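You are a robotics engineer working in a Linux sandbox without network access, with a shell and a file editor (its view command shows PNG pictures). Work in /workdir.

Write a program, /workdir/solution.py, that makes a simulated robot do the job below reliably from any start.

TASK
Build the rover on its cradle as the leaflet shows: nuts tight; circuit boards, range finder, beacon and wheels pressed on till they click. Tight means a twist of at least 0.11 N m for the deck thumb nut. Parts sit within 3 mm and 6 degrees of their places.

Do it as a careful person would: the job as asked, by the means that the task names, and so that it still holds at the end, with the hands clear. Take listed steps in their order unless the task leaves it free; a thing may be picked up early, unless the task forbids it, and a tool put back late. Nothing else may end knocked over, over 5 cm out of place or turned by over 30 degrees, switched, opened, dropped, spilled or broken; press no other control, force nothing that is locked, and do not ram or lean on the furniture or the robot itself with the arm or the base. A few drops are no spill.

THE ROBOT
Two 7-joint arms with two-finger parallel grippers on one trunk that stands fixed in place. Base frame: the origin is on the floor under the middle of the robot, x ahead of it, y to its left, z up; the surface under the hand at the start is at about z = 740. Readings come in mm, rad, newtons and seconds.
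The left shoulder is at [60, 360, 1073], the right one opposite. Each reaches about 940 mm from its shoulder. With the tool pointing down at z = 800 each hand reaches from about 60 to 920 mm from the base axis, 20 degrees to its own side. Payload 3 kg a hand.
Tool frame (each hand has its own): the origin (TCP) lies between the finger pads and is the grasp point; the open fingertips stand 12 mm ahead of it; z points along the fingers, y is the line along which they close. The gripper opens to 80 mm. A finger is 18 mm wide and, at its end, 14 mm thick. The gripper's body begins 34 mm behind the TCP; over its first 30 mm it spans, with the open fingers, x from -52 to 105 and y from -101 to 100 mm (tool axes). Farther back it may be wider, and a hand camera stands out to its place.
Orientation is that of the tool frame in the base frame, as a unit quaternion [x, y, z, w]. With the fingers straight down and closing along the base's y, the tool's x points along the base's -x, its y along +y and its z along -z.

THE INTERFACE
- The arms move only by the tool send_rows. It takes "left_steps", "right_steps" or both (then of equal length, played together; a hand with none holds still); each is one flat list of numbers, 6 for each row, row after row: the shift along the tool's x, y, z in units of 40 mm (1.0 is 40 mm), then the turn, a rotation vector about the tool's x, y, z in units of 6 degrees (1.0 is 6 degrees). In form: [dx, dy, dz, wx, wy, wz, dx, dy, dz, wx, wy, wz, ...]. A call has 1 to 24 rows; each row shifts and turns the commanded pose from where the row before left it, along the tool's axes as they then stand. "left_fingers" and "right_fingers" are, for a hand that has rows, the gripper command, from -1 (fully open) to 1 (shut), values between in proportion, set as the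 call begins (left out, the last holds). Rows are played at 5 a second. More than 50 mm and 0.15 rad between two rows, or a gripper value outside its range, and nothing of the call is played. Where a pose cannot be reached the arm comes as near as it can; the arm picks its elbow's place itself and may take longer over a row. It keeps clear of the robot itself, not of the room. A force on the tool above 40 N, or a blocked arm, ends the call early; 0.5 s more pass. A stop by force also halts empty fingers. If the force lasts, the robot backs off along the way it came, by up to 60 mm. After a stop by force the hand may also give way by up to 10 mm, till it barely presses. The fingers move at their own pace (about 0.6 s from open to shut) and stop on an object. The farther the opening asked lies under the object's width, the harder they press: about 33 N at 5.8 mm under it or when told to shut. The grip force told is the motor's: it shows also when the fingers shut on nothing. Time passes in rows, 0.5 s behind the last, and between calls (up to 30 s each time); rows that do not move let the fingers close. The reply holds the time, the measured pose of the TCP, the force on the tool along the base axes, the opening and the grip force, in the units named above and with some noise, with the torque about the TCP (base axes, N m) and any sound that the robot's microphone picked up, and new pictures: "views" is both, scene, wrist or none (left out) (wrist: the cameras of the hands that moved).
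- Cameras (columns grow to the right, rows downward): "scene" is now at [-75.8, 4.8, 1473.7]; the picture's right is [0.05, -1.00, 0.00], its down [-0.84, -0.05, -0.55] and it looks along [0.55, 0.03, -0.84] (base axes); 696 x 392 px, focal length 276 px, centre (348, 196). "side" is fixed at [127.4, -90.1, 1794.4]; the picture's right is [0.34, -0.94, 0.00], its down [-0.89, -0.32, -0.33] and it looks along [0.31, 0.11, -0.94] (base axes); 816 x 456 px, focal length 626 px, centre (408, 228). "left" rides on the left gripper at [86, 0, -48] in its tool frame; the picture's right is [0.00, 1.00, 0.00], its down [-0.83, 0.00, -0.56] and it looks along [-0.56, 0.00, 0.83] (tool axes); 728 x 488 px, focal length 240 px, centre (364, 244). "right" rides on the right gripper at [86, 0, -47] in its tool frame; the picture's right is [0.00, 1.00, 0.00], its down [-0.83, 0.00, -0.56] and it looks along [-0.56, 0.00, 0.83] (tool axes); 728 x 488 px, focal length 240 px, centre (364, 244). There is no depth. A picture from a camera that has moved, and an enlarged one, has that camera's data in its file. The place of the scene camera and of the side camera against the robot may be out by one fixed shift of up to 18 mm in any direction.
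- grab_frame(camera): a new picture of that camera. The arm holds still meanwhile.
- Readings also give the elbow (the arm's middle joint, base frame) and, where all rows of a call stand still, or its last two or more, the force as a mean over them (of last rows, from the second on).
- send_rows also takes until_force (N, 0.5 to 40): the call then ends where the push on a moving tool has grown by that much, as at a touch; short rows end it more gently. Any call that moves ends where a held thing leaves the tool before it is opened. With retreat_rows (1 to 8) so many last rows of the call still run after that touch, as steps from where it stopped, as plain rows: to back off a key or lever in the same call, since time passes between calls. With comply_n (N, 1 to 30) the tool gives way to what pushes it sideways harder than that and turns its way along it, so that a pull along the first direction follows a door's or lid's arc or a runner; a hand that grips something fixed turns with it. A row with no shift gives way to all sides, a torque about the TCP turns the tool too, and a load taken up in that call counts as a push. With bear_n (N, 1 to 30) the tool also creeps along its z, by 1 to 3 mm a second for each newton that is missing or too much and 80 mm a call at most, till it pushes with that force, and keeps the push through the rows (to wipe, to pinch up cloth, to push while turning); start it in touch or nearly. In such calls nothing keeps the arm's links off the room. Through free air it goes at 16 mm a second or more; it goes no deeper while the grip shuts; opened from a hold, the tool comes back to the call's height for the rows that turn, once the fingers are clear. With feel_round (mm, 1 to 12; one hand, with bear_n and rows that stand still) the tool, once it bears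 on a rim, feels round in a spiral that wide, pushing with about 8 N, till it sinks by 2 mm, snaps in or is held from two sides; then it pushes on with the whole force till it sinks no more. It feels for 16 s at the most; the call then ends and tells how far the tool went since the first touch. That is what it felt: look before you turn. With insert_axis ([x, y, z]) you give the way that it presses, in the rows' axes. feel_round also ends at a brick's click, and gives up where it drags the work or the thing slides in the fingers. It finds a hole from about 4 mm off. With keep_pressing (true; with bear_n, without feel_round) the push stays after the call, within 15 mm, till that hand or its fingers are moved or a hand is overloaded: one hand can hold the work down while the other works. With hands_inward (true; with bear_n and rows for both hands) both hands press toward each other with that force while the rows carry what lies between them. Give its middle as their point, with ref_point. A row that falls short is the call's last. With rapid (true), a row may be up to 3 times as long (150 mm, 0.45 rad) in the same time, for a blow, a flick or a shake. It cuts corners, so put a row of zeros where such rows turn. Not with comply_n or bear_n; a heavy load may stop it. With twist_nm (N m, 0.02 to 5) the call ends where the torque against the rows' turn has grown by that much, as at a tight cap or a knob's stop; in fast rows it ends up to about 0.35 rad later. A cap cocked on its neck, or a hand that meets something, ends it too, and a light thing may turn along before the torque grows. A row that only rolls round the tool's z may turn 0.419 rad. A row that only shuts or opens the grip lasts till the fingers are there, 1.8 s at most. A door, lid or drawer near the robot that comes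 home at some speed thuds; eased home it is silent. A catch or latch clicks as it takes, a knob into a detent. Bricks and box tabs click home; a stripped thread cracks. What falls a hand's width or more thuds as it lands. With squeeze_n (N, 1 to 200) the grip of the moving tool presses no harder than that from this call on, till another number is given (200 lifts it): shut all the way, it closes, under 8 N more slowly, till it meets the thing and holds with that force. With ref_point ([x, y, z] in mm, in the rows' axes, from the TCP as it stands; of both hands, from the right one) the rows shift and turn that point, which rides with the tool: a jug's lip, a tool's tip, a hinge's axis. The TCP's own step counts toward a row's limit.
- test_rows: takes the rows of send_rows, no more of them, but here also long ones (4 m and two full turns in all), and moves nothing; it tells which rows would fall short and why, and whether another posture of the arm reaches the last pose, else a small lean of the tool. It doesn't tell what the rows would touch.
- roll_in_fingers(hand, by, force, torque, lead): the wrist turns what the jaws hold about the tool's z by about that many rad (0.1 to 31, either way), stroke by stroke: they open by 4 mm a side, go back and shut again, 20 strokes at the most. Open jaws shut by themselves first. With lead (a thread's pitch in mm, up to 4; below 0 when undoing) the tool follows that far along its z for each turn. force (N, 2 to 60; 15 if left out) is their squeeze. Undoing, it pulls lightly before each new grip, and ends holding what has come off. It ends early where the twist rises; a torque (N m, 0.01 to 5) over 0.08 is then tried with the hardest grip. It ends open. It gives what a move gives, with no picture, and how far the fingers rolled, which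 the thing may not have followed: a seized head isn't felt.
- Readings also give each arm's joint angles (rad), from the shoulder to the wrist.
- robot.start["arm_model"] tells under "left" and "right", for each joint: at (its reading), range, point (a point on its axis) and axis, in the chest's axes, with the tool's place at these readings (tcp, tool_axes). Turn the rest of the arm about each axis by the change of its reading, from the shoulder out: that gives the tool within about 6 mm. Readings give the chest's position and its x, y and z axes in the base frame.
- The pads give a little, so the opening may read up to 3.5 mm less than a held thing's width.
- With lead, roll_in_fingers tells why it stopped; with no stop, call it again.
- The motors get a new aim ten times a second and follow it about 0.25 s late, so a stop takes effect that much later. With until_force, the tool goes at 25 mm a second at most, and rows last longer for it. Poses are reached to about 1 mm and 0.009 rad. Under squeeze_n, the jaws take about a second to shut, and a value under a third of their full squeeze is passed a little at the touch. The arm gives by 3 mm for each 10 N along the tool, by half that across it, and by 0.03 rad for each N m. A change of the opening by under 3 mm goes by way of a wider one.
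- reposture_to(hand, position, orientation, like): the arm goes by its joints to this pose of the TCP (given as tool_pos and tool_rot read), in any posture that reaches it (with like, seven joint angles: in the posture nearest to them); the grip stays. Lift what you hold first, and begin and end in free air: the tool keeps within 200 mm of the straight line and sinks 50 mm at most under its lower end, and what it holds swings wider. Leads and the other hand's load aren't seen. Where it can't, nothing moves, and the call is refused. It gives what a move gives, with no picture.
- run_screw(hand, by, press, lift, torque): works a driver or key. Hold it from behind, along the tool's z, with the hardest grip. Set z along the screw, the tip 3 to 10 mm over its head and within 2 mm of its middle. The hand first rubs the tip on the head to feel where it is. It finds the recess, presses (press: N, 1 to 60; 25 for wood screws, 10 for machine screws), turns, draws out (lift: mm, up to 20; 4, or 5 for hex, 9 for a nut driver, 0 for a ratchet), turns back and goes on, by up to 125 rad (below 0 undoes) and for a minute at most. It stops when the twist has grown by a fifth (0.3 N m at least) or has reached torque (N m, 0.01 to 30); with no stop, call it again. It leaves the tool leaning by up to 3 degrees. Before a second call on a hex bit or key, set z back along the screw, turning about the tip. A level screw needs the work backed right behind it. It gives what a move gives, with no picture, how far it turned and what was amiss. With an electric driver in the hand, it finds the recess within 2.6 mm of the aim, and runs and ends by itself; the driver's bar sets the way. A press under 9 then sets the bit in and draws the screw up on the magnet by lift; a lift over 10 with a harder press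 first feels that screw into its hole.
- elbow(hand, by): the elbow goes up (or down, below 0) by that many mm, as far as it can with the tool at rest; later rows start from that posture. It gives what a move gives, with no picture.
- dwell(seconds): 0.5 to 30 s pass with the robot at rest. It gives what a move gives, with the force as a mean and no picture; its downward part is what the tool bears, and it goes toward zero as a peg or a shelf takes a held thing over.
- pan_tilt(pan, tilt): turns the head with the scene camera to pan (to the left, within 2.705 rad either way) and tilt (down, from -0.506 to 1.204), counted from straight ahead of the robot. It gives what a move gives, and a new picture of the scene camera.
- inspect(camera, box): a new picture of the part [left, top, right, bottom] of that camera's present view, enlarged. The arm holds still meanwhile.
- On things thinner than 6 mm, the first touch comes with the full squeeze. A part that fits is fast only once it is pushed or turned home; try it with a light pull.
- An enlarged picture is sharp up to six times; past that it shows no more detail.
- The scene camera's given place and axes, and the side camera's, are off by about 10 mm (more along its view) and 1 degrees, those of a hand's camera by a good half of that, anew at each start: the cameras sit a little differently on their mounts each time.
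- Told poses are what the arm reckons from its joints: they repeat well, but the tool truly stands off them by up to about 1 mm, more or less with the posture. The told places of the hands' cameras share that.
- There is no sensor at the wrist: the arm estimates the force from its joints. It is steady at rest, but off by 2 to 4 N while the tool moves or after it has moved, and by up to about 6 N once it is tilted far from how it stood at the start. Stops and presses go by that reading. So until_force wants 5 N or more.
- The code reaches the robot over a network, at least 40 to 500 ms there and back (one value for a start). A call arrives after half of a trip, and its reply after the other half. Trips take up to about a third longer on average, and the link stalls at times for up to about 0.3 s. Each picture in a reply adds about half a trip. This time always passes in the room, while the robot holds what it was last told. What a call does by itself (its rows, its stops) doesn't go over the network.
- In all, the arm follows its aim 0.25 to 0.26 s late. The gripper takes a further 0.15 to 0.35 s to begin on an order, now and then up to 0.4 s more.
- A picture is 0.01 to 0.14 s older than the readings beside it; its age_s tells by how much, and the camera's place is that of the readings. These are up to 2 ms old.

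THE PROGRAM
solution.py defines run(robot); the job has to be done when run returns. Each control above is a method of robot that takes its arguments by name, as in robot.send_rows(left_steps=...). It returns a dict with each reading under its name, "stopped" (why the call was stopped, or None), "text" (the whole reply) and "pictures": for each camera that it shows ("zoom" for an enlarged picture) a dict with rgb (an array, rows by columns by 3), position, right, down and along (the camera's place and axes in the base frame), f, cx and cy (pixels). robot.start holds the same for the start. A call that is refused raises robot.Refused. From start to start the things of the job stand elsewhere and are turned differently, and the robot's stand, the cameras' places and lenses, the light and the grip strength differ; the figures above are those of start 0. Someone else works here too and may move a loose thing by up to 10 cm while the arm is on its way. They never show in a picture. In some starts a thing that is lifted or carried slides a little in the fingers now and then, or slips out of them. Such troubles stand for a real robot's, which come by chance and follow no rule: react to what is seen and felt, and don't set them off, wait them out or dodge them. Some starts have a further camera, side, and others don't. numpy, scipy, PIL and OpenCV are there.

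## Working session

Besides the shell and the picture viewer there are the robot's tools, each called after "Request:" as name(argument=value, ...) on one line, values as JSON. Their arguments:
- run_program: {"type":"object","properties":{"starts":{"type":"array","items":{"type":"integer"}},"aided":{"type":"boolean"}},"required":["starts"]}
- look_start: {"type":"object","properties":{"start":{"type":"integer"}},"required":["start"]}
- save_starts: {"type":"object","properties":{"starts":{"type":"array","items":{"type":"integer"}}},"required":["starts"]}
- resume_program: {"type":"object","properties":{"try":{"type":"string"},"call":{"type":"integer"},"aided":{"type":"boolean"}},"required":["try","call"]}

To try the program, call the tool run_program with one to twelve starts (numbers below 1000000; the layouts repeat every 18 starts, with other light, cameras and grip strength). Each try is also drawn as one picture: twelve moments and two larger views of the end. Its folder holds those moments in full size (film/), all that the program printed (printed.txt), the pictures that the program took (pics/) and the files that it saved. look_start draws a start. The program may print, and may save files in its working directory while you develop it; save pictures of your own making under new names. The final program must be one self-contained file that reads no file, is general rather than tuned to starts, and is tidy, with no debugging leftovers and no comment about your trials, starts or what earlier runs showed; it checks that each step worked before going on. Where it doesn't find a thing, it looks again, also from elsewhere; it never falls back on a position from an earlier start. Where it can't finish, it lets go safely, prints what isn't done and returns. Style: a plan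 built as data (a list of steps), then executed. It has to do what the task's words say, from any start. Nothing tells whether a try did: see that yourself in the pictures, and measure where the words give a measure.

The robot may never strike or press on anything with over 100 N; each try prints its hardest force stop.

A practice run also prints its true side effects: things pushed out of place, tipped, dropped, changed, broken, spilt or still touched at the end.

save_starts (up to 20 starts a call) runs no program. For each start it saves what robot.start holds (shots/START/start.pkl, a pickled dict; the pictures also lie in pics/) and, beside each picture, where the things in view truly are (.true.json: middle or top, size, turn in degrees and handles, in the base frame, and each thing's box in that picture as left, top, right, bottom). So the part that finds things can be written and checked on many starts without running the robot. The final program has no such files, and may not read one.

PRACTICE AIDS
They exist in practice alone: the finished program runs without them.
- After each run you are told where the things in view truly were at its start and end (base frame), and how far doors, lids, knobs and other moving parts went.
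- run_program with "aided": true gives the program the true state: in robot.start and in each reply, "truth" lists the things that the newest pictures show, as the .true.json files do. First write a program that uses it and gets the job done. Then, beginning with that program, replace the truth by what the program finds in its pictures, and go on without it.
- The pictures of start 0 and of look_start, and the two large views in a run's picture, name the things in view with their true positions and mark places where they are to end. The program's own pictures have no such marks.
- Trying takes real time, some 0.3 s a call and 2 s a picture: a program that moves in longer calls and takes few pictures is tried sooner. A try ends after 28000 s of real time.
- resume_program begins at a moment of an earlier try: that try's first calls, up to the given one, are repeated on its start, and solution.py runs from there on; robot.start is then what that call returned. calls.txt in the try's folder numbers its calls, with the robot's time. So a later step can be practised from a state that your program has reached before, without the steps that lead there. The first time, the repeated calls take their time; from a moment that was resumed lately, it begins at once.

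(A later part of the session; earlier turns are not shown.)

```bash
cd /workdir; cat src/e_arm.py src/f_plan.py
```

```text
# ----------------------------------------------------------------------------
# The arms
# ----------------------------------------------------------------------------

class Trouble(Exception):
    """A step did not go as it should."""


class OutOfReach(Trouble):
    """No posture of the arm brings the hand to a pose."""


class Refused(Trouble):
    """The robot has refused a call, and nothing has moved."""


class Lost(Trouble):
    """A part is not where it was thought to be."""


class Stuck(Trouble):
    """Trying anew cannot help."""


class Link:
    """The robot, with its latest readings."""

    def __init__(self, robot):
        self.robot, self.readings, self.clicks = robot, dict(robot.start), 0

    def call(self, control, **arguments):
        try:
            reply = getattr(self.robot, control)(**arguments)
        except self.robot.Refused as refusal:
            raise Refused(f"{control} was refused: {refusal}") from None
        self.readings.update(reply)
        self.clicks += "snap" in str(reply.get("heard"))
        return reply


def pointing_down(place, yaw=0.0, lean=0.0):
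    """A tool pose with the fingers down; a lean above zero raises the camera's side."""
    return shift(*place) @ turn(Z, yaw) @ turn(Y, 180 + lean)


class Arm:
    ROW_SHIFT, ROW_TURN = 40.0, np.radians(6)

    def __init__(self, link, name, side):
        self.link, self.name, self.side = link, name, side
        start = link.readings
        model = start["arm_model"][name]
        chest = frame(start["chest position"], np.array(start["chest axes"]).T)
        self.rest, self.limits = np.array(model["at"]), np.array(model["range"]).T
        self.pivots, self.axes = moved(chest, model["point"]), unit(np.array(model["axis"]) @ chest[:3, :3].T)
        self.flange = chest @ frame(model["tcp"], Rotation.from_matrix(np.array(model["tool_axes"]).T).as_matrix())
        self.lens = start["pictures"][name]
        self.mount, self.light, self.shunned = MOUNT, np.zeros(3), []
        self.home = pointing_down((400, 400 * side, 1180), -25 * side)

    def reading(self, what):
        return self.link.readings[f"{self.name}_{what}"]

    @property
    def pose(self):
        return frame(self.reading("tool_pos"), Rotation.from_quat(self.reading("tool_rot")).as_matrix())

    @property
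    def joints(self):
        return np.array(self.reading("joint angles"))

    @property
    def opening(self):
        return self.reading("gripper_width")

    def forward(self, joints):
        """For rows of joint angles: the tool poses, and each joint's place and axis."""
        chain = np.tile(np.eye(4), (len(joints), 1, 1))
        places, axes = [], []
        for pivot, axis, angle in zip(self.pivots, self.axes, (joints - self.rest).T):
            places.append(chain[:, :3, :3] @ pivot + chain[:, :3, 3])
            axes.append(chain[:, :3, :3] @ axis)
            chain[:, :3, :3] = chain[:, :3, :3] @ Rotation.from_rotvec(np.outer(angle, axis)).as_matrix()
            chain[:, :3, 3] = places[-1] - chain[:, :3, :3] @ pivot
        return chain @ self.flange, np.stack(places, 1), np.stack(axes, 1)

    def solve(self, poses, near=None):
        """Joint angles with the elbow up for each tool pose, and a strain (infinite where out of reach)."""
        poses = np.reshape(poses, (-1, 4, 4))
        low, high = self.limits + [[0.1, 0.1, 0.1, 0.4, 0.1, 0.25, 0.1], [-0.1] * 7]
        if near is None:
            joints = np.tile([0, 0.3, 0, 2.0, 0, 0.9, 0], (len(poses), 1))
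            outward = poses[:, :3, 3] - 200 * poses[:, :3, 2] - self.pivots[0]
            joints[:, 0] = self.axes[0, 2] * np.arctan2(outward[:, 1], outward[:, 0])
            tools, _, axes = self.forward(joints)
            have, want = tools[:, :3, 1], poses[:, :3, 1]
            roll = np.arctan2((np.cross(have, want) * axes[:, 6]).sum(1), (have * want).sum(1))
            middle = (low[6] + high[6]) / 2
            joints[:, 6] = (roll - middle + np.pi) % (2 * np.pi) - np.pi + middle
        else:
            joints = np.array(np.broadcast_to(near, (len(poses), 7)))
        for settle in np.arange(20) >= 14:
            tools, places, axes = self.forward(joints)
            miss = np.c_[(poses - tools)[:, :3, 3] / 300,
                         Rotation.from_matrix(poses[:, :3, :3] @ tools[:, :3, :3].transpose(0, 2, 1)).as_rotvec()]
            slopes = np.concatenate([np.cross(axes, tools[:, None, :3, 3] - places) / 300, axes], 2)
            normal, pull = slopes @ slopes.transpose(0, 2, 1) + 1e-3 * np.eye(7), slopes @ miss[..., None]
            normal[:, 2, 2] += 0.01
            pull[:, 2, 0] -= 0.0 if settle else 0.01 * joints[:, 2]
            step = np.linalg.solve(normal, pull)[..., 0]
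            joints = np.clip(joints + step / np.maximum(1, 2 * np.abs(step).max(1, keepdims=True)), low, high)
        room = np.minimum(joints - low, high - joints)
        strain = ((1 - room / [0.3, 0.3, 0.3, 0.3, 0.3, 0.4, 0.6]).clip(0) ** 2).sum(1) + joints[:, 2] ** 2 + 0.3 * joints[:, 4] ** 2
        return joints, np.where((np.linalg.norm(miss, axis=1) < 0.004) & (np.abs(joints[:, 2]) < 0.6), strain, np.inf)

    def swing(self, pose, joints):
        """Goes through free air by the joints."""
        return self.link.call("reposture_to", hand=self.name, position=pose[:3, 3].tolist(), like=joints.tolist(),
                              orientation=Rotation.from_matrix(pose[:3, :3]).as_quat().tolist())

    def rows(self, rows, opening=None, **options):
        if opening is not None:
            options[self.name + "_fingers"] = float(np.clip(1 - opening / 40, -1, 1))
        return self.link.call("send_rows", **{self.name + "_steps": np.ravel(rows).tolist()}, **options)

    def glide(self, pose, stride=25.0, **options):
        """Goes straight to the pose, by so many mm a row at the most."""
        twist = twist_between(self.pose, pose)
        count = int(np.clip(np.ceil(max(np.linalg.norm(twist[:3]) / stride, np.linalg.norm(twist[3:]) / 0.1)), 1, 24))
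        axes = [nudged(self.pose, twist * i / count)[:3, :3] for i in range(count)]
        return self.rows([np.r_[twist[:3] @ a / self.ROW_SHIFT, twist[3:] @ a / self.ROW_TURN] / count for a in axes], **options)

    def jaws(self, opening):
        """Sets the opening; a small change goes by way of a wider one, and so takes longer."""
        change = abs(min(opening, 80) - self.opening)
        if change > 1:
            self.rows(np.zeros((1 if change > 4 else 8, 6)), opening)

    def let_go(self, opening):
        """Opens the fingers so far, and farther as long as they press on something."""
        self.jaws(opening)
        for wider in np.arange(self.opening + 5, 85, 5):
            if self.reading("grasp_force") > 1:
                self.jaws(wider)

    def unwind(self, place):
        """Sets the open hand back round a nut, for it wanders as it rolls, and turns the wrist back from its limit."""
        self.jaws(31)
        for _ in range(3):
            yaw = np.arctan2(-self.pose[0, 1], self.pose[1, 1]) + 1.2 * max(self.joints[6] - self.limits[1, 6] + 0.85, 0)
            self.glide(pointing_down(place, np.degrees(yaw)), until_force=8)
            if self.joints[6] < self.limits[1, 6] - 0.7:
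                break

    def bear(self, way, force, seconds, **options):
        """Pushes along a direction of the base frame."""
        return self.rows(np.zeros((round(5 * seconds), 6)), bear_n=force, insert_axis=(way @ self.pose[:3, :3]).tolist(), **options)

    def look(self, points=None, rim=0.0):
        """A picture from the hand's camera: all of it, or enlarged to the points and so many mm round them."""
        if points is None:
            picture = self.link.call("grab_frame", camera=self.name)["pictures"][self.name]
        else:
            whole = np.array(self.lens["rgb"].shape[1::-1])
            local = moved(inverse(self.pose @ self.mount), np.reshape(points, (-1, 3)))
            scale = self.lens["f"] / local[:, 2:].clip(10)
            low, high = (end((self.lens["cx"], self.lens["cy"]) + scale * (local[:, :2] + sign * rim), axis=0).clip(0, whole)
                         for end, sign in ((np.min, -1), (np.max, 1)))
            half = whole / 2 * max(((high - low) / whole).max(), 1 / 6)
            middle = np.clip((low + high) / 2, half, whole - half)
            box = np.round(np.r_[middle - half, middle + half]).astype(int).tolist()
            picture = self.link.call("inspect", camera=self.name, box=box)["pictures"]["zoom"]
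        axes = Rotation.from_matrix(np.array([picture[k] for k in ("right", "down", "along")]).T).as_matrix()
        tool = frame(self.reading("tool_pos"), axes @ MOUNT[:3, :3].T)
        return View(picture, tool, self.mount, self.opening)


# ----------------------------------------------------------------------------
# Choosing grips and paths
# ----------------------------------------------------------------------------


def leading_points(shape, fine, coarse, limit):
    """Points on a part of the hand: close together ahead of a limit along the tool, wider apart behind it."""
    ahead, behind = shape.skin(fine), shape.skin(coarse)
    return np.vstack([ahead[ahead[:, 2] > limit], behind[behind[:, 2] <= limit]])


FINGER_POINTS, HAND_POINTS = leading_points(FINGER, 2.5, 5, -2), leading_points(HAND, 9, 22, -85)
PAD = np.array([(x, z) for x in range(-8, 9) for z in np.arange(-4.5, 12) if abs(x) + z < 18.5])
PICK_SPARE, RELEASE_SPARE = 7.0, 5.0
LEANS = range(-100, 101, 5)


def finger_points(*openings):
    return np.vstack([moved(pose, FINGER_POINTS) for opening in openings for pose in finger_poses(min(opening, 80))])


def raised(tool, by):
    """The tool pose moved upward, as far as that is possible without pushing along the line on which the fingers close."""
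    across = tool[..., :3, 1]
    higher = tool.copy()
    higher[..., :3, 3] += by * unit(Z - across * across[..., 2:])
    return higher


class Relief:
    """The heights on the bench, mm by mm, in layers that are widened by ever greater margins."""

    def __init__(self, scene, without=()):
        self.corner, self.size = scene.bench[:2, 3] - (400, 800), np.array([1000, 1600])
        heights, self.layers, widened = np.zeros(self.size, np.float32), {}, 0
        for shape, pose in [(shape, scene.bench) for shape in (ROOM, TABLE, FIXTURES)] + scene.standing(without):
            self.paint(heights, shape, shift(*-self.corner) @ pose)
        for margin in (1, 2, 3, 4, 6, 13):
            heights = cv2.dilate(heights, cv2.getStructuringElement(cv2.MORPH_ELLIPSE, (2 * (margin - widened) + 1,) * 2))
            self.layers[margin], widened = heights, margin

    def paint(self, heights, shape, pose):
        normals = shape.normals @ pose[:3, :3].T
        planes = np.c_[normals, shape.offsets + normals @ pose[:3, 3]]
        for hull, (a, b) in zip(shape.hulls, shape.spans):
            points = moved(pose, hull)
            cells = points[:, :2].round().astype(np.int32)
            low, high = cells.min(0).clip(0, self.size - 1), cells.max(0).clip(0, self.size - 1) + 1
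            x, y = np.ogrid[low[0]:high[0], low[1]:high[1]]
            top = np.full(high - low, points[:, 2].max(), np.float32)
            for nx, ny, nz, offset in planes[a:b][planes[a:b, 2] > 0.1]:
                np.minimum(top, (offset - nx * x - ny * y) / nz, out=top)
            inside = cv2.fillConvexPoly(np.zeros(top.shape, np.uint8), cv2.convexHull((cells - low)[:, ::-1].copy()), 1)
            area = heights[low[0]:high[0], low[1]:high[1]]
            np.maximum(area, top * inside, out=area)

    def headroom(self, points, *margins):
        """For sets of points and each margin: how far the lowest stays above whatever comes that near sideways."""
        i, j = ((points[..., k] - self.corner[k] + 0.5).astype(np.int32).clip(0, self.size[k] - 1) for k in (0, 1))
        cells = i * self.size[1] + j
        return np.array([(points[..., 2] - self.layers[margin].take(cells)).min(-1) for margin in margins])

    def crowding(self, tools, openings):
        """How tightly the hand sits among things at each tool pose; infinite where it would touch."""
        close, *wider = self.headroom(carried(tools, finger_points(*openings)), 1, 2, 3, 4, 6)
        hand, easy, roomy = self.headroom(carried(tools, HAND_POINTS), 3, 6, 13)
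        cost = 0.3 * (2 - close).clip(0) + np.dot([0.8, 0.5, 0.4, 0.3], np.less(wider, 0.6)) + 0.2 * (6 - easy).clip(0, 10) + 0.4 * (roomy < 10)
        return np.where((close > 0.6) & (hand > 2), cost, np.inf)

    def clearance(self, arm, start, end, load):
        """The least headroom of the hand and its load at each stage of a move from joint angles to joint angles."""
        tools = arm.forward(np.linspace(start, end, 8 + int(25 * np.abs(end - start).max())))[0]
        tools[:, :3, 3] += (arm.pose - arm.forward(arm.joints[None])[0][0])[:3, 3]
        return self.headroom(carried(tools, np.vstack([HAND_POINTS[::2], finger_points(arm.opening)[::6], load])), 13)[0]


class Move:
    """A way to carry a part: the arm, the tool's pose on the part, and the part's pose and the joints at both ends."""

    def __init__(self, arm, grip, width, poses, joints):
        self.arm, self.grip, self.taken, self.width, self.direct = arm, grip, grip, width, False
        (self.start, self.goal), (self.start_joints, self.goal_joints) = poses, joints

    @property
    def part(self):
        return self.arm.pose @ inverse(self.grip)

    def gripping(self):
        return -5 < self.arm.opening - self.width < 2.5

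    def close_on(self, pose):
        """Notes the grip on a part at this pose; the closing fingers centre the part and turn it square to themselves."""
        part, middle = inverse(self.arm.pose) @ pose, moved(self.grip, (0, 0, 8))
        square = nudged(part, twist_between(part, inverse(self.grip)) * [0, 0, 0, 1, 0, 1])
        square[:3, 3] += moved(part, middle) * [1, 0, 1] - moved(square, middle)
        self.start, self.grip, self.taken = pose, inverse(square), inverse(square)


def slant(tools):
    """The cost of tool poses that do not point straight down."""
    lean, roll = np.degrees(np.arccos(-tools[..., 2, 2].clip(-1, 1))), np.abs(tools[..., 2, 1])
    return np.where((lean < 56) & (roll < 0.55), lean / 40 + lean.clip(0, 4) / 30 + 2 * roll, np.inf)


def grip_holds(shape, grip, width):
    """Whether both pads bear on a stretch of the part and reach well past where it is widest, while the hand stays off it."""
    def bearing(pad, sunk):
        return min((shape.distance(moved(grip, np.insert(pad, 1, side * (width / 2 - sunk), axis=1))) < 0).sum() for side in SIDES)

    hand = moved(grip, HAND_POINTS)
    hand = hand[np.linalg.norm(hand - shape.middle, axis=1) < shape.radius + 4]
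    return (shape.distance(hand).min(initial=9) > 3 and shape.distance(moved(grip, finger_points(width + 1.6))).min() > 0
            and bearing(PAD, 1.5) >= 12 and bearing(PAD[PAD[:, 1] < 8.6], 0.35) > 0)


def stances(arms, relief, tools, widths, spare):
    """For each arm: the cost of each tool pose (by grip and spin) and the joint angles there.

    An arm does not swing far across the trunk, and dislikes poses near those at which it has had trouble.
    """
    costs = slant(tools)
    costs[costs > costs.min(1, keepdims=True) + 0.6] = np.inf
    for cost, poses, width in zip(costs, tools, widths):
        some = np.isfinite(cost)
        cost[some] += relief.crowding(poses[some], (width, width + spare))
    for arm in arms:
        wrists = tools[..., :3, 3] - 200 * tools[..., :3, 2] - arm.pivots[0]
        some = np.isfinite(costs) & (np.linalg.norm(wrists, axis=-1) < 830)
        total, joints = np.full(costs.shape, np.inf), np.zeros(costs.shape + (7,))
        if some.any():
            joints[some], strain = arm.solve(tools[some])
            total[some] = costs[some] + strain + 0.5 * arm.solve(raised(tools[some], 60), joints[some])[1]
        total[joints[..., 0] > 1.05] = np.inf
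        for bad in arm.shunned:
            apart, askew = ((tools - bad)[..., :3, 3] ** 2).sum(-1), ((tools - bad)[..., :3, :3] ** 2).sum((-1, -2))
            total += np.exp(-apart / 60 ** 2) * (0.7 + 1.3 * np.exp(-askew / 0.72))
        yield total + (-arm.side * tools[..., 1, 3] / 250).clip(0) ** 2, joints


def easiest(arms, relief, tools, opening, dislike=0.0):
    """The arm, tool pose and joint angles that suit best among the tool poses, each of which may come with a cost."""
    costs, joints = (np.array(values)[:, :, 0] for values in zip(*stances(arms, relief, tools[:, None], [opening] * len(tools), 0)))
    if not np.isfinite(costs).any():
        raise OutOfReach("a place is out of reach")
    i, j = np.unravel_index((costs + dislike).argmin(), costs.shape)
    return arms[i], tools[j], joints[i, j]


def choose_move(arms, relief, kind, starts, goals, leans, dislike=0.0):
    """The easiest way to bring a part from one of the start poses to one of the goal poses, or None."""
    extra, grips, widths = map(np.array, zip(*[
        (0.08 * abs(depth - depths[0]) + 0.15 * (width != kind.holds[0][1]), hold @ flip @ turn(Y, 180 + lean) @ shift(z=-depth), width)
        for hold, width, depths in kind.holds for flip, lean, depth in itertools.product((UPRIGHT, HALF_TURN), leans, depths)]))
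    takes, leaves = starts @ grips[:, None], goals @ grips[:, None]
    least = extra + slant(takes).min(1) + slant(leaves).min(1)
    order, best, move = list(np.argsort(least)), np.inf, None
    while order and least[order[0]] + 0.8 < best:
        batch, order = [g for g in order[:8] if least[g] < np.inf and grip_holds(kind.shape, grips[g], widths[g])], order[8:]
        for arm, (taking, first) in zip(arms, stances(arms, relief, takes[batch], widths[batch], PICK_SPARE)):
            taking += extra[batch, None] + 0.4 * np.abs(first - arm.joints).max(-1).clip(0, 1)
            hopeful = taking.min(1) < best
            chosen, taking, first = np.array(batch, int)[hopeful], taking[hopeful], first[hopeful]
            (leaving, last), = stances([arm], relief, leaves[chosen], widths[chosen], RELEASE_SPARE)
            total = taking[..., None] + (leaving + dislike)[:, None] + 0.08 * np.abs(first[:, :, None, 6] - last[:, None, :, 6])
            if total.min(initial=np.inf) < best:
                g, i, j = np.unravel_index(total.argmin(), total.shape)
                best = total[g, i, j]
                move = Move(arm, grips[chosen[g]], widths[chosen[g]], (starts[i], goals[j]), (first[g, i], last[g, j]))
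    return move


def free_spots(relief, scene, thing, arm, away):
    """Empty places on the board or beside it, so far away from the thing, each with a cost for tall neighbours and an awkward reach."""
    spots = moved(scene.bench, np.insert(lattice(np.arange(-180, 101, 10), np.arange(-450, 451, 10)), 2, BOARD_TOP, axis=2))
    spots = spots[(np.abs(scene.past_board(spots)) > thing.shape.radius + 10) & (np.linalg.norm(spots - thing.centre, axis=2) > away)]
    spots[:, 2], board = scene.floor(spots), scene.bench[2, 3] + BOARD_TOP
    cells = tuple((spots[:, :2] - relief.corner).astype(int).T)
    room, elbow_room = (cv2.distanceTransform((relief.layers[1] < board + height).astype(np.uint8), cv2.DIST_L2, 5)[cells]
                        for height in (1, 27))
    ahead, aside = (spots - arm.pivots[0]).T[:2]
    costs = (((np.hypot(ahead, aside) - 520) / 200) ** 2 + 15 * (np.arctan2(-arm.side * aside, ahead) - 0.8).clip(0)
             + (130 - elbow_room).clip(0) / 40 + (thing.shape.radius + 40 - room).clip(0) / 20 + (spots[:, 2] < board - 1))
    chosen = []
    for i in np.argsort(costs):
        if len(chosen) < 8 and room[i] > thing.shape.radius + 15 and all(np.linalg.norm(spots[i] - spots[j]) > 90 for j in chosen):
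            chosen.append(i)
    return spots[chosen], costs[chosen]
```

Request:
run_program(starts=[240,241,242,243,244,245,246,247,248,249,250,251])

```text
start 240: the program ran to its end; ended at 1452 s after 456 calls; force stops 0; side effects: none; picture: runs/028_start240/film.png
truly, at the start (base frame, mm): gear motor middle [531.0, 106.0, 759.0], turned 83.0 degrees; gear motor middle [531.0, -206.0, 759.0], turned 98.0 degrees; battery pack middle [714.0, -372.0, 754.0], turned 88.0 degrees; deck spacer middle [599.0, 349.0, 751.0], turned 77.0 degrees; deck spacer middle [349.0, 177.0, 751.0], turned -27.0 degrees; deck spacer middle [346.0, 103.0, 751.0], turned -83.0 degrees; deck spacer middle [569.0, -166.0, 759.0], turned 60.0 degrees; rover deck middle [590.0, 212.0, 764.0], turned -90.0 degrees; deck thumb nut middle [515.0, 40.0, 754.0], turned -28.0 degrees; deck thumb nut middle [542.0, -262.0, 754.0], turned 83.0 degrees; deck thumb nut middle [462.0, -261.0, 754.0], turned -80.0 degrees; deck thumb nut middle [640.0, -312.0, 754.0], turned 114.0 degrees; rover controller middle [604.0, -469.0, 749.0], turned -134.0 degrees; motor shield middle [443.0, -453.0, 749.0], turned -156.0 degrees; range finder middle [387.0, 68.0, 769.0], turned 68.0 degrees; rover beacon middle [428.0, 138.0, 765.0], turned -20.0 degrees
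truly, at the end (base frame, mm): gear motor middle [611.0, -4.0, 787.0], turned 90.0 degrees; gear motor middle [611.0, -97.0, 787.0], turned 89.0 degrees; battery pack middle [544.0, -51.0, 785.0], turned -90.0 degrees; deck spacer middle [505.0, -11.0, 787.0], turned 31.0 degrees; deck spacer middle [657.0, -91.0, 787.0], turned -27.0 degrees; deck spacer middle [657.0, -11.0, 787.0], turned -118.0 degrees; deck spacer middle [505.0, -91.0, 787.0], turned 15.0 degrees; rover deck middle [581.0, -51.0, 805.0], turned -90.0 degrees; deck thumb nut middle [657.0, -10.0, 807.0], turned -59.0 degrees; deck thumb nut middle [657.0, -90.0, 807.0], turned 58.0 degrees; deck thumb nut middle [505.0, -11.0, 807.0], turned -93.0 degrees; deck thumb nut middle [505.0, -91.0, 807.0], turned 103.0 degrees; rover controller middle [581.0, -51.0, 816.0], turned -90.0 degrees; motor shield middle [577.0, -51.0, 828.0], turned -90.0 degrees; range finder middle [513.0, -51.0, 823.0], turned -90.0 degrees; rover beacon middle [647.0, -51.0, 819.0], turned -22.0 degrees
52 the part has moved;

start 241: the program ran to its end; ended at 1353 s after 435 calls; force stops 0; side effects: none; picture: runs/028_start241/film.png
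truly, at the start (base frame, mm): gear motor middle [581.0, 156.0, 759.0], turned 78.0 degrees; gear motor middle [582.0, -155.0, 759.0], turned 101.0 degrees; battery pack middle [665.0, -271.0, 757.0], turned -166.0 degrees; deck spacer middle [417.0, 4.0, 746.0], turned 89.0 degrees; deck spacer middle [568.0, 223.0, 759.0], turned 136.0 degrees; deck spacer middle [476.0, 384.0, 751.0], turned 169.0 degrees; deck spacer middle [767.0, -12.0, 751.0], turned -134.0 degrees; rover deck middle [693.0, 292.0, 764.0], turned 81.0 degrees; deck thumb nut middle [517.0, -365.0, 746.0], turned -2.0 degrees; deck thumb nut middle [408.0, -246.0, 746.0], turned 30.0 degrees; deck thumb nut middle [544.0, -79.0, 754.0], turned 140.0 degrees; deck thumb nut middle [506.0, 15.0, 754.0], turned 94.0 degrees; rover controller middle [812.0, -307.0, 749.0], turned -172.0 degrees; motor shield middle [651.0, -391.0, 749.0], turned 154.0 degrees; range finder middle [575.0, -252.0, 769.0], turned 150.0 degrees; rover beacon middle [447.0, -93.0, 765.0], turned 6.0 degrees
truly, at the end (base frame, mm): gear motor middle [661.0, 47.0, 787.0], turned 91.0 degrees; gear motor middle [661.0, -46.0, 787.0], turned 90.0 degrees; battery pack middle [593.0, 0.0, 785.0], turned -89.0 degrees; deck spacer middle [554.0, 40.0, 787.0], turned 180.0 degrees; deck spacer middle [706.0, -39.0, 787.0], turned 119.0 degrees; deck spacer middle [555.0, -40.0, 787.0], turned 134.0 degrees; deck spacer middle [706.0, 40.0, 787.0], turned -134.0 degrees; rover deck middle [630.0, 0.0, 805.0], turned -90.0 degrees; deck thumb nut middle [555.0, -40.0, 807.0], turned 3.0 degrees; deck thumb nut middle [554.0, 40.0, 807.0], turned 39.0 degrees; deck thumb nut middle [706.0, 41.0, 807.0], turned 113.0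 degrees; deck thumb nut middle [707.0, -39.0, 807.0], turned 39.0 degrees; rover controller middle [630.0, 0.0, 816.0], turned -90.0 degrees; motor shield middle [626.0, 0.0, 828.0], turned -90.0 degrees; range finder middle [562.0, 0.0, 823.0], turned -90.0 degrees; rover beacon middle [696.0, 0.0, 819.0], turned -7.0 degrees

start 242: the program ran to its end; ended at 885 s after 373 calls; force stops 1, the hardest at 44 N; side effects: none; picture: runs/028_start242/film.png
truly, at the start (base frame, mm): gear motor middle [531.0, 106.0, 759.0], turned 82.0 degrees; gear motor middle [532.0, -205.0, 759.0], turned 97.0 degrees; battery pack middle [600.0, -290.0, 757.0], turned 74.0 degrees; deck spacer middle [443.0, 303.0, 751.0], turned 156.0 degrees; deck spacer middle [369.0, 5.0, 751.0], turned 97.0 degrees; deck spacer middle [369.0, -21.0, 746.0], turned 90.0 degrees; deck spacer middle [691.0, 129.0, 759.0], turned -49.0 degrees; rover deck middle [607.0, 230.0, 764.0], turned 75.0 degrees; deck thumb nut middle [498.0, 41.0, 754.0], turned 119.0 degrees; deck thumb nut middle [407.0, -290.0, 754.0], turned -80.0 degrees; deck thumb nut middle [369.0, -165.0, 746.0], turned -163.0 degrees; deck thumb nut middle [388.0, -243.0, 754.0], turned -88.0 degrees; rover controller middle [600.0, -436.0, 749.0], turned -163.0 degrees; motor shield middle [502.0, -347.0, 757.0], turned 21.0 degrees; range finder middle [575.0, -148.0, 769.0], turned -124.0 degrees; rover beacon middle [393.0, 194.0, 765.0], turned 123.0 degrees
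truly, at the end (base frame, mm): gear motor middle [563.0, -18.0, 786.0], turned 116.0 degrees; gear motor middle [537.0, -106.0, 806.0], turned -64.0 degrees; battery pack middle [486.0, -46.0, 782.0], turned -107.0 degrees; deck spacer middle [437.0, -74.0, 785.0], turned 107.0 degrees; deck spacer middle [582.0, -111.0, 814.0], turned 41.0 degrees; deck spacer middle [460.0, 1.0, 767.0], turned 167.0 degrees; deck spacer middle [605.0, -36.0, 796.0], turned -83.0 degrees; rover deck middle [519.0, -50.0, 808.0], turned -107.0 degrees; deck thumb nut middle [602.0, -31.0, 816.0], turned 68.0 degrees; deck thumb nut middle [325.0, -267.0, 754.0], turned -81.0 degrees; deck thumb nut middle [579.0, -104.0, 837.0], turned 160.0 degrees; deck thumb nut middle [308.0, -220.0, 754.0], turned -89.0 degrees; rover controller middle [600.0, -436.0, 749.0], turned -163.0 degrees; motor shield middle [419.0, -326.0, 757.0], turned 20.0 degrees; range finder middle [519.0, -146.0, 757.0], turned -126.0 degrees; rover beacon middle [347.0, 208.0, 758.0], turned 47.0 degrees
242 the nut is askew in the fingers; 245 top); the commanded pose is now the measured one; 247 the part is not where it was; 267 the part is not where it was; 286 the part is not where it was; 371 the part is not to be found; Not done (the part is not to be found): rear right nut, front left nut, front right nut, controller, shield, beacon, range finder, left wheel, right wheel

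start 243: the program ran to its end; ended at 1450 s after 449 calls; force stops 0; side effects: none; picture: runs/028_start243/film.png
truly, at the start (base frame, mm): gear motor middle [531.0, 106.0, 759.0], turned 86.0 degrees; gear motor middle [532.0, -205.0, 759.0], turned 94.0 degrees; battery pack middle [619.0, -285.0, 757.0], turned 127.0 degrees; deck spacer middle [692.0, 87.0, 759.0], turned -97.0 degrees; deck spacer middle [621.0, 65.0, 759.0], turned -162.0 degrees; deck spacer middle [578.0, 323.0, 751.0], turned -10.0 degrees; deck spacer middle [421.0, 74.0, 759.0], turned -105.0 degrees; rover deck middle [590.0, 212.0, 764.0], turned -90.0 degrees; deck thumb nut middle [447.0, -87.0, 754.0], turned -49.0 degrees; deck thumb nut middle [495.0, -360.0, 754.0], turned -158.0 degrees; deck thumb nut middle [750.0, -297.0, 746.0], turned -116.0 degrees; deck thumb nut middle [428.0, -164.0, 754.0], turned 91.0 degrees; rover controller middle [425.0, -421.0, 754.0], turned 28.0 degrees; motor shield middle [387.0, -280.0, 757.0], turned -59.0 degrees; range finder middle [572.0, 46.0, 769.0], turned -95.0 degrees; rover beacon middle [471.0, 92.0, 765.0], turned 96.0 degrees
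truly, at the end (base frame, mm): gear motor middle [608.0, -4.0, 787.0], turned 91.0 degrees; gear motor middle [609.0, -98.0, 787.0], turned 90.0 degrees; battery pack middle [542.0, -52.0, 785.0], turned -89.0 degrees; deck spacer middle [654.0, -91.0, 787.0], turned -92.0 degrees; deck spacer middle [654.0, -11.0, 787.0], turned 152.0 degrees; deck spacer middle [503.0, -92.0, 787.0], turned -52.0 degrees; deck spacer middle [502.0, -12.0, 787.0], turned -126.0 degrees; rover deck middle [579.0, -51.0, 805.0], turned -90.0 degrees; deck thumb nut middle [654.0, -11.0, 807.0], turned -95.0 degrees; deck thumb nut middle [502.0, -12.0, 807.0], turned -150.0 degrees; deck thumb nut middle [503.0, -92.0, 807.0], turned -67.0 degrees; deck thumb nut middle [655.0, -91.0, 807.0], turned 52.0 degrees; rover controller middle [579.0, -51.0, 816.0], turned -90.0 degrees; motor shield middle [575.0, -51.0, 828.0], turned -90.0 degrees; range finder middle [511.0, -51.0, 823.0], turned -90.0 degrees; rover beacon middle [645.0, -50.0, 819.0], turned 96.0 degrees

start 244: the program ran to its end; ended at 1410 s after 461 calls; force stops 0; side effects: none; picture: runs/028_start244/film.png
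truly, at the start (base frame, mm): gear motor middle [581.0, 156.0, 759.0], turned 81.0 degrees; gear motor middle [582.0, -155.0, 759.0], turned 99.0 degrees; battery pack middle [781.0, -315.0, 754.0], turned -51.0 degrees; deck spacer middle [682.0, 109.0, 759.0], turned 160.0 degrees; deck spacer middle [742.0, 66.0, 759.0], turned -107.0 degrees; deck spacer middle [515.0, 93.0, 759.0], turned 90.0 degrees; deck spacer middle [764.0, 187.0, 746.0], turned -92.0 degrees; rover deck middle [636.0, 274.0, 764.0], turned 83.0 degrees; deck thumb nut middle [483.0, 120.0, 754.0], turned 45.0 degrees; deck thumb nut middle [613.0, 110.0, 754.0], turned -165.0 degrees; deck thumb nut middle [571.0, 86.0, 754.0], turned -19.0 degrees; deck thumb nut middle [640.0, -274.0, 754.0], turned -102.0 degrees; rover controller middle [640.0, -382.0, 753.0], turned -146.0 degrees; motor shield middle [506.0, -384.0, 749.0], turned 101.0 degrees; range finder middle [437.0, -115.0, 769.0], turned -1.0 degrees; rover beacon middle [529.0, -112.0, 765.0], turned -21.0 degrees
truly, at the end (base frame, mm): gear motor middle [656.0, 47.0, 787.0], turned 90.0 degrees; gear motor middle [656.0, -47.0, 787.0], turned 90.0 degrees; battery pack middle [588.0, 0.0, 785.0], turned -90.0 degrees; deck spacer middle [701.0, -40.0, 787.0], turned 89.0 degrees; deck spacer middle [701.0, 40.0, 787.0], turned -103.0 degrees; deck spacer middle [549.0, 39.0, 787.0], turned 59.0 degrees; deck spacer middle [549.0, -40.0, 787.0], turned 45.0 degrees; rover deck middle [625.0, 0.0, 805.0], turned -90.0 degrees; deck thumb nut middle [549.0, 40.0, 807.0], turned 12.0 degrees; deck thumb nut middle [701.0, 40.0, 807.0], turned 150.0 degrees; deck thumb nut middle [701.0, -40.0, 807.0], turned -64.0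 degrees; deck thumb nut middle [549.0, -40.0, 807.0], turned -111.0 degrees; rover controller middle [625.0, 0.0, 816.0], turned -90.0 degrees; motor shield middle [621.0, 0.0, 828.0], turned -90.0 degrees; range finder middle [558.0, 0.0, 823.0], turned -90.0 degrees; rover beacon middle [691.0, 0.0, 819.0], turned -98.0 degrees
200 tool; the commanded pose is now the measured one;

start 245: the program ran to its end; ended at 1393 s after 457 calls; force stops 0; side effects: none; picture: runs/028_start245/film.png
truly, at the start (base frame, mm): gear motor middle [432.0, 156.0, 759.0], turned 77.0 degrees; gear motor middle [432.0, -156.0, 759.0], turned 103.0 degrees; battery pack middle [554.0, -221.0, 757.0], turned 44.0 degrees; deck spacer middle [557.0, 188.0, 759.0], turned 100.0 degrees; deck spacer middle [364.0, 191.0, 759.0], turned -88.0 degrees; deck spacer middle [265.0, -7.0, 751.0], turned 96.0 degrees; deck spacer middle [299.0, -98.0, 759.0], turned 99.0 degrees; rover deck middle [490.0, 262.0, 764.0], turned -90.0 degrees; deck thumb nut middle [311.0, -129.0, 754.0], turned -70.0 degrees; deck thumb nut middle [404.0, -78.0, 754.0], turned 13.0 degrees; deck thumb nut middle [251.0, -268.0, 746.0], turned -76.0 degrees; deck thumb nut middle [605.0, -358.0, 746.0], turned -178.0 degrees; rover controller middle [447.0, -252.0, 757.0], turned 85.0 degrees; motor shield middle [471.0, -445.0, 749.0], turned 131.0 degrees; range finder middle [596.0, 37.0, 769.0], turned -89.0 degrees; rover beacon middle [321.0, 124.0, 765.0], turned 10.0 degrees
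truly, at the end (base frame, mm): gear motor middle [507.0, 46.0, 787.0], turned 91.0 degrees; gear motor middle [508.0, -49.0, 787.0], turned 90.0 degrees; battery pack middle [440.0, -2.0, 785.0], turned -90.0 degrees; deck spacer middle [552.0, 39.0, 787.0], turned 42.0 degrees; deck spacer middle [402.0, -43.0, 787.0], turned -101.0 degrees; deck spacer middle [401.0, 38.0, 787.0], turned 82.0 degrees; deck spacer middle [553.0, -41.0, 787.0], turned 25.0 degrees; rover deck middle [477.0, -2.0, 805.0], turned -90.0 degrees; deck thumb nut middle [553.0, -42.0, 807.0], turned -114.0 degrees; deck thumb nut middle [553.0, 38.0, 807.0], turned -5.0 degrees; deck thumb nut middle [401.0, -42.0, 807.0], turned -83.0 degrees; deck thumb nut middle [401.0, 38.0, 807.0], turned -171.0 degrees; rover controller middle [477.0, -2.0, 816.0], turned -90.0 degrees; motor shield middle [473.0, -2.0, 828.0], turned -90.0 degrees; range finder middle [410.0, -2.0, 823.0], turned -89.0 degrees; rover beacon middle [543.0, -1.0, 819.0], turned 11.0 degrees
30 the part has moved;

start 246: the program ran to its end; ended at 1466 s after 472 calls; force stops 0; side effects: none; picture: runs/028_start246/film.png
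truly, at the start (base frame, mm): gear motor middle [481.0, 106.0, 759.0], turned 76.0 degrees; gear motor middle [482.0, -205.0, 759.0], turned 103.0 degrees; battery pack middle [622.0, -265.0, 757.0], turned -131.0 degrees; deck spacer middle [405.0, -2.0, 759.0], turned 85.0 degrees; deck spacer middle [413.0, 90.0, 759.0], turned 161.0 degrees; deck spacer middle [303.0, 205.0, 751.0], turned -122.0 degrees; deck spacer middle [640.0, 127.0, 759.0], turned -28.0 degrees; rover deck middle [540.0, 212.0, 764.0], turned -90.0 degrees; deck thumb nut middle [611.0, 36.0, 754.0], turned 60.0 degrees; deck thumb nut middle [433.0, -479.0, 746.0], turned -171.0 degrees; deck thumb nut middle [425.0, -403.0, 750.0], turned 6.0 degrees; deck thumb nut middle [329.0, -456.0, 746.0], turned 167.0 degrees; rover controller middle [372.0, -163.0, 757.0], turned -68.0 degrees; motor shield middle [636.0, -375.0, 756.0], turned 28.0 degrees; range finder middle [313.0, -39.0, 761.0], turned -124.0 degrees; rover beacon middle [423.0, -261.0, 765.0], turned 37.0 degrees
truly, at the end (base frame, mm): gear motor middle [558.0, -6.0, 787.0], turned 90.0 degrees; gear motor middle [558.0, -100.0, 787.0], turned 90.0 degrees; battery pack middle [490.0, -53.0, 785.0], turned -90.0 degrees; deck spacer middle [604.0, -93.0, 787.0], turned 92.0 degrees; deck spacer middle [451.0, -13.0, 787.0], turned 146.0 degrees; deck spacer middle [452.0, -93.0, 787.0], turned -45.0 degrees; deck spacer middle [604.0, -13.0, 787.0], turned -45.0 degrees; rover deck middle [528.0, -53.0, 805.0], turned -90.0 degrees; deck thumb nut middle [604.0, -13.0, 807.0], turned 27.0 degrees; deck thumb nut middle [604.0, -93.0, 807.0], turned -157.0 degrees; deck thumb nut middle [452.0, -13.0, 807.0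], turned 12.0 degrees; deck thumb nut middle [452.0, -93.0, 807.0], turned 174.0 degrees; rover controller middle [528.0, -53.0, 816.0], turned -90.0 degrees; motor shield middle [524.0, -53.0, 828.0], turned -90.0 degrees; range finder middle [460.0, -54.0, 823.0], turned -90.0 degrees; rover beacon middle [594.0, -53.0, 819.0], turned 50.0 degrees
341 the part has moved;

start 247: the program ran to its end; ended at 1389 s after 490 calls; force stops 0; side effects: none; picture: runs/028_start247/film.png
truly, at the start (base frame, mm): gear motor middle [481.0, 156.0, 759.0], turned 73.0 degrees; gear motor middle [481.0, -156.0, 759.0], turned 106.0 degrees; battery pack middle [656.0, -286.0, 757.0], turned 22.0 degrees; deck spacer middle [447.0, 367.0, 751.0], turned -67.0 degrees; deck spacer middle [424.0, 297.0, 759.0], turned 123.0 degrees; deck spacer middle [398.0, 131.0, 759.0], turned 150.0 degrees; deck spacer middle [342.0, 156.0, 759.0], turned 122.0 degrees; rover deck middle [611.0, 299.0, 761.0], turned -87.0 degrees; deck thumb nut middle [321.0, 103.0, 748.0], turned 160.0 degrees; deck thumb nut middle [547.0, 86.0, 754.0], turned 157.0 degrees; deck thumb nut middle [332.0, -196.0, 754.0], turned -171.0 degrees; deck thumb nut middle [347.0, -266.0, 754.0], turned -90.0 degrees; rover controller middle [398.0, -432.0, 749.0], turned 18.0 degrees; motor shield middle [490.0, -348.0, 755.0], turned -23.0 degrees; range finder middle [481.0, -263.0, 769.0], turned 134.0 degrees; rover beacon middle [467.0, 240.0, 765.0], turned -167.0 degrees
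truly, at the end (base frame, mm): gear motor middle [557.0, 48.0, 787.0], turned 91.0 degrees; gear motor middle [558.0, -46.0, 787.0], turned 91.0 degrees; battery pack middle [490.0, 0.0, 785.0], turned -90.0 degrees; deck spacer middle [452.0, -40.0, 787.0], turned -145.0 degrees; deck spacer middle [450.0, 40.0, 787.0], turned 92.0 degrees; deck spacer middle [602.0, 42.0, 787.0], turned 138.0 degrees; deck spacer middle [603.0, -38.0, 787.0], turned 120.0 degrees; rover deck middle [527.0, 1.0, 805.0], turned -89.0 degrees; deck thumb nut middle [450.0, 40.0, 807.0], turned 85.0 degrees; deck thumb nut middle [602.0, 42.0, 807.0], turned 100.0 degrees; deck thumb nut middle [603.0, -38.0, 807.0], turned 158.0 degrees; deck thumb nut middle [451.0, -40.0, 807.0], turned -110.0 degrees; rover controller middle [527.0, 1.0, 816.0], turned -89.0 degrees; motor shield middle [523.0, 1.0, 828.0], turned -89.0 degrees; range finder middle [459.0, 0.0, 823.0], turned -89.0 degrees; rover beacon middle [593.0, 2.0, 819.0], turned -123.0 degrees
198 the part has moved;

start 248: the program ran to its end; ended at 1441 s after 463 calls; force stops 0; side effects: none; picture: runs/028_start248/film.png
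truly, at the start (base frame, mm): gear motor middle [631.0, 6.0, 759.0], turned 83.0 degrees; gear motor middle [632.0, -305.0, 759.0], turned 97.0 degrees; battery pack middle [723.0, -374.0, 757.0], turned -80.0 degrees; deck spacer middle [544.0, 220.0, 751.0], turned 177.0 degrees; deck spacer middle [548.0, 38.0, 759.0], turned 39.0 degrees; deck spacer middle [572.0, -44.0, 759.0], turned -74.0 degrees; deck spacer middle [464.0, -49.0, 751.0], turned 123.0 degrees; rover deck middle [690.0, 112.0, 764.0], turned -90.0 degrees; deck thumb nut middle [586.0, -262.0, 754.0], turned 162.0 degrees; deck thumb nut middle [460.0, -135.0, 746.0], turned -86.0 degrees; deck thumb nut middle [634.0, -244.0, 754.0], turned 126.0 degrees; deck thumb nut middle [811.0, -404.0, 750.0], turned 83.0 degrees; rover controller middle [566.0, -576.0, 749.0], turned -114.0 degrees; motor shield middle [563.0, -375.0, 757.0], turned -26.0 degrees; range finder middle [487.0, 116.0, 769.0], turned -98.0 degrees; rover beacon middle [757.0, -54.0, 765.0], turned -121.0 degrees
truly, at the end (base frame, mm): gear motor middle [710.0, -103.0, 787.0], turned 90.0 degrees; gear motor middle [710.0, -196.0, 787.0], turned 90.0 degrees; battery pack middle [643.0, -150.0, 785.0], turned -90.0 degrees; deck spacer middle [603.0, -190.0, 787.0], turned 148.0 degrees; deck spacer middle [756.0, -189.0, 787.0], turned 33.0 degrees; deck spacer middle [755.0, -110.0, 787.0], turned -69.0 degrees; deck spacer middle [603.0, -110.0, 787.0], turned 118.0 degrees; rover deck middle [680.0, -149.0, 805.0], turned -90.0 degrees; deck thumb nut middle [756.0, -189.0, 807.0], turned 130.0 degrees; deck thumb nut middle [603.0, -110.0, 807.0], turned -168.0 degrees; deck thumb nut middle [755.0, -109.0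, 807.0], turned 98.0 degrees; deck thumb nut middle [604.0, -190.0, 807.0], turned -172.0 degrees; rover controller middle [680.0, -149.0, 816.0], turned -90.0 degrees; motor shield middle [676.0, -149.0, 828.0], turned -90.0 degrees; range finder middle [612.0, -150.0, 823.0], turned -90.0 degrees; rover beacon middle [746.0, -149.0, 819.0], turned -156.0 degrees

start 249: the program ran to its end; ended at 1370 s after 463 calls; force stops 0; side effects: none; picture: runs/028_start249/film.png
truly, at the start (base frame, mm): gear motor middle [531.0, 156.0, 759.0], turned 91.0 degrees; gear motor middle [532.0, -155.0, 759.0], turned 90.0 degrees; battery pack middle [497.0, -388.0, 749.0], turned -171.0 degrees; deck spacer middle [389.0, 327.0, 759.0], turned 47.0 degrees; deck spacer middle [474.0, 259.0, 759.0], turned 134.0 degrees; deck spacer middle [646.0, 77.0, 759.0], turned -180.0 degrees; deck spacer middle [689.0, 107.0, 759.0], turned 161.0 degrees; rover deck middle [590.0, 262.0, 764.0], turned -90.0 degrees; deck thumb nut middle [553.0, -79.0, 754.0], turned 11.0 degrees; deck thumb nut middle [442.0, -100.0, 754.0], turned 114.0 degrees; deck thumb nut middle [610.0, -102.0, 754.0], turned 104.0 degrees; deck thumb nut middle [611.0, -194.0, 754.0], turned 95.0 degrees; rover controller middle [386.0, -226.0, 757.0], turned 10.0 degrees; motor shield middle [569.0, -261.0, 757.0], turned -131.0 degrees; range finder middle [358.0, -12.0, 749.0], turned -124.0 degrees; rover beacon middle [499.0, -206.0, 765.0], turned 52.0 degrees
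truly, at the end (base frame, mm): gear motor middle [609.0, 48.0, 787.0], turned 90.0 degrees; gear motor middle [608.0, -46.0, 787.0], turned 89.0 degrees; battery pack middle [541.0, 1.0, 785.0], turned -90.0 degrees; deck spacer middle [502.0, -38.0, 787.0], turned 16.0 degrees; deck spacer middle [502.0, 42.0, 787.0], turned 119.0 degrees; deck spacer middle [654.0, 41.0, 787.0], turned 111.0 degrees; deck spacer middle [654.0, -40.0, 787.0], turned 168.0 degrees; rover deck middle [578.0, 2.0, 805.0], turned -90.0 degrees; deck thumb nut middle [654.0, -39.0, 807.0], turned -17.0 degrees; deck thumb nut middle [502.0, 42.0, 807.0], turned 93.0 degrees; deck thumb nut middle [654.0, 41.0, 807.0], turned 71.0 degrees; deck thumb nut middle [502.0, -38.0, 807.0], turned 68.0 degrees; rover controller middle [578.0, 2.0, 816.0], turned -90.0 degrees; motor shield middle [574.0, 2.0, 828.0], turned -90.0 degrees; range finder middle [510.0, 2.0, 823.0], turned -90.0 degrees; rover beacon middle [644.0, 2.0, 819.0], turned 67.0 degrees

start 250: the program ran to its end; ended at 1447 s after 506 calls; force stops 0; side effects: none; picture: runs/028_start250/film.png
truly, at the start (base frame, mm): gear motor middle [531.0, 106.0, 759.0], turned 90.0 degrees; gear motor middle [532.0, -205.0, 759.0], turned 91.0 degrees; battery pack middle [559.0, -278.0, 757.0], turned 143.0 degrees; deck spacer middle [349.0, 205.0, 751.0], turned -130.0 degrees; deck spacer middle [386.0, -101.0, 759.0], turned -72.0 degrees; deck spacer middle [713.0, 32.0, 746.0], turned -103.0 degrees; deck spacer middle [550.0, 66.0, 759.0], turned -58.0 degrees; rover deck middle [590.0, 212.0, 764.0], turned -90.0 degrees; deck thumb nut middle [372.0, 1.0, 748.0], turned -153.0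 degrees; deck thumb nut middle [642.0, -403.0, 750.0], turned -113.0 degrees; deck thumb nut middle [457.0, -32.0, 754.0], turned -70.0 degrees; deck thumb nut middle [390.0, -181.0, 754.0], turned -67.0 degrees; rover controller middle [412.0, -251.0, 757.0], turned 141.0 degrees; motor shield middle [466.0, -503.0, 749.0], turned -112.0 degrees; range finder middle [636.0, -142.0, 769.0], turned 81.0 degrees; rover beacon middle [450.0, 57.0, 765.0], turned 0.0 degrees
truly, at the end (base frame, mm): gear motor middle [612.0, -6.0, 787.0], turned 90.0 degrees; gear motor middle [612.0, -99.0, 787.0], turned 89.0 degrees; battery pack middle [545.0, -52.0, 785.0], turned -90.0 degrees; deck spacer middle [506.0, -12.0, 787.0], turned -138.0 degrees; deck spacer middle [658.0, -92.0, 787.0], turned -90.0 degrees; deck spacer middle [506.0, -92.0, 787.0], turned -93.0 degrees; deck spacer middle [657.0, -12.0, 787.0], turned -120.0 degrees; rover deck middle [582.0, -52.0, 805.0], turned -90.0 degrees; deck thumb nut middle [506.0, -12.0, 807.0], turned 146.0 degrees; deck thumb nut middle [506.0, -92.0, 807.0], turned 113.0 degrees; deck thumb nut middle [658.0, -12.0, 807.0], turned -109.0 degrees; deck thumb nut middle [658.0, -92.0, 807.0], turned -112.0 degrees; rover controller middle [582.0, -52.0, 816.0], turned -90.0 degrees; motor shield middle [578.0, -52.0, 828.0], turned -90.0 degrees; range finder middle [515.0, -52.0, 823.0], turned -90.0 degrees; rover beacon middle [648.0, -52.0, 819.0], turned 116.0 degrees

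start 251: the program ran to its end; ended at 1283 s after 455 calls; force stops 0; side effects: none; picture: runs/028_start251/film.png
truly, at the start (base frame, mm): gear motor middle [581.0, 6.0, 759.0], turned 87.0 degrees; gear motor middle [582.0, -305.0, 759.0], turned 93.0 degrees; battery pack middle [611.0, -383.0, 757.0], turned 8.0 degrees; deck spacer middle [555.0, -59.0, 759.0], turned 138.0 degrees; deck spacer middle [474.0, 13.0, 759.0], turned 92.0 degrees; deck spacer middle [404.0, -173.0, 751.0], turned 93.0 degrees; deck spacer middle [417.0, 164.0, 751.0], turned -23.0 degrees; rover deck middle [640.0, 112.0, 764.0], turned -90.0 degrees; deck thumb nut middle [605.0, -246.0, 754.0], turned 131.0 degrees; deck thumb nut middle [502.0, -439.0, 754.0], turned -2.0 degrees; deck thumb nut middle [679.0, -244.0, 754.0], turned 101.0 degrees; deck thumb nut middle [488.0, -519.0, 746.0], turned -57.0 degrees; rover controller middle [647.0, -541.0, 749.0], turned 0.0 degrees; motor shield middle [424.0, -273.0, 753.0], turned 178.0 degrees; range finder middle [464.0, 189.0, 769.0], turned 64.0 degrees; rover beacon middle [652.0, -42.0, 765.0], turned 130.0 degrees
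truly, at the end (base frame, mm): gear motor middle [659.0, -105.0, 787.0], turned 92.0 degrees; gear motor middle [660.0, -199.0, 787.0], turned 91.0 degrees; battery pack middle [592.0, -153.0, 785.0], turned -89.0 degrees; deck spacer middle [705.0, -111.0, 787.0], turned -172.0 degrees; deck spacer middle [553.0, -113.0, 787.0], turned 62.0 degrees; deck spacer middle [706.0, -191.0, 787.0], turned 77.0 degrees; deck spacer middle [554.0, -193.0, 787.0], turned -48.0 degrees; rover deck middle [629.0, -152.0, 805.0], turned -89.0 degrees; deck thumb nut middle [706.0, -191.0, 807.0], turned 85.0 degrees; deck thumb nut middle [553.0, -113.0, 807.0], turned 58.0 degrees; deck thumb nut middle [705.0, -111.0, 807.0], turned 73.0 degrees; deck thumb nut middle [554.0, -193.0, 807.0], turned -52.0 degrees; rover controller middle [629.0, -152.0, 816.0], turned -89.0 degrees; motor shield middle [625.0, -152.0, 828.0], turned -89.0 degrees; range finder middle [562.0, -153.0, 823.0], turned -89.0 degrees; rover beacon middle [695.0, -151.0, 819.0], turned 176.0 degrees
254 tool; the commanded pose is now the measured one; 256 the part is not where it was;
```

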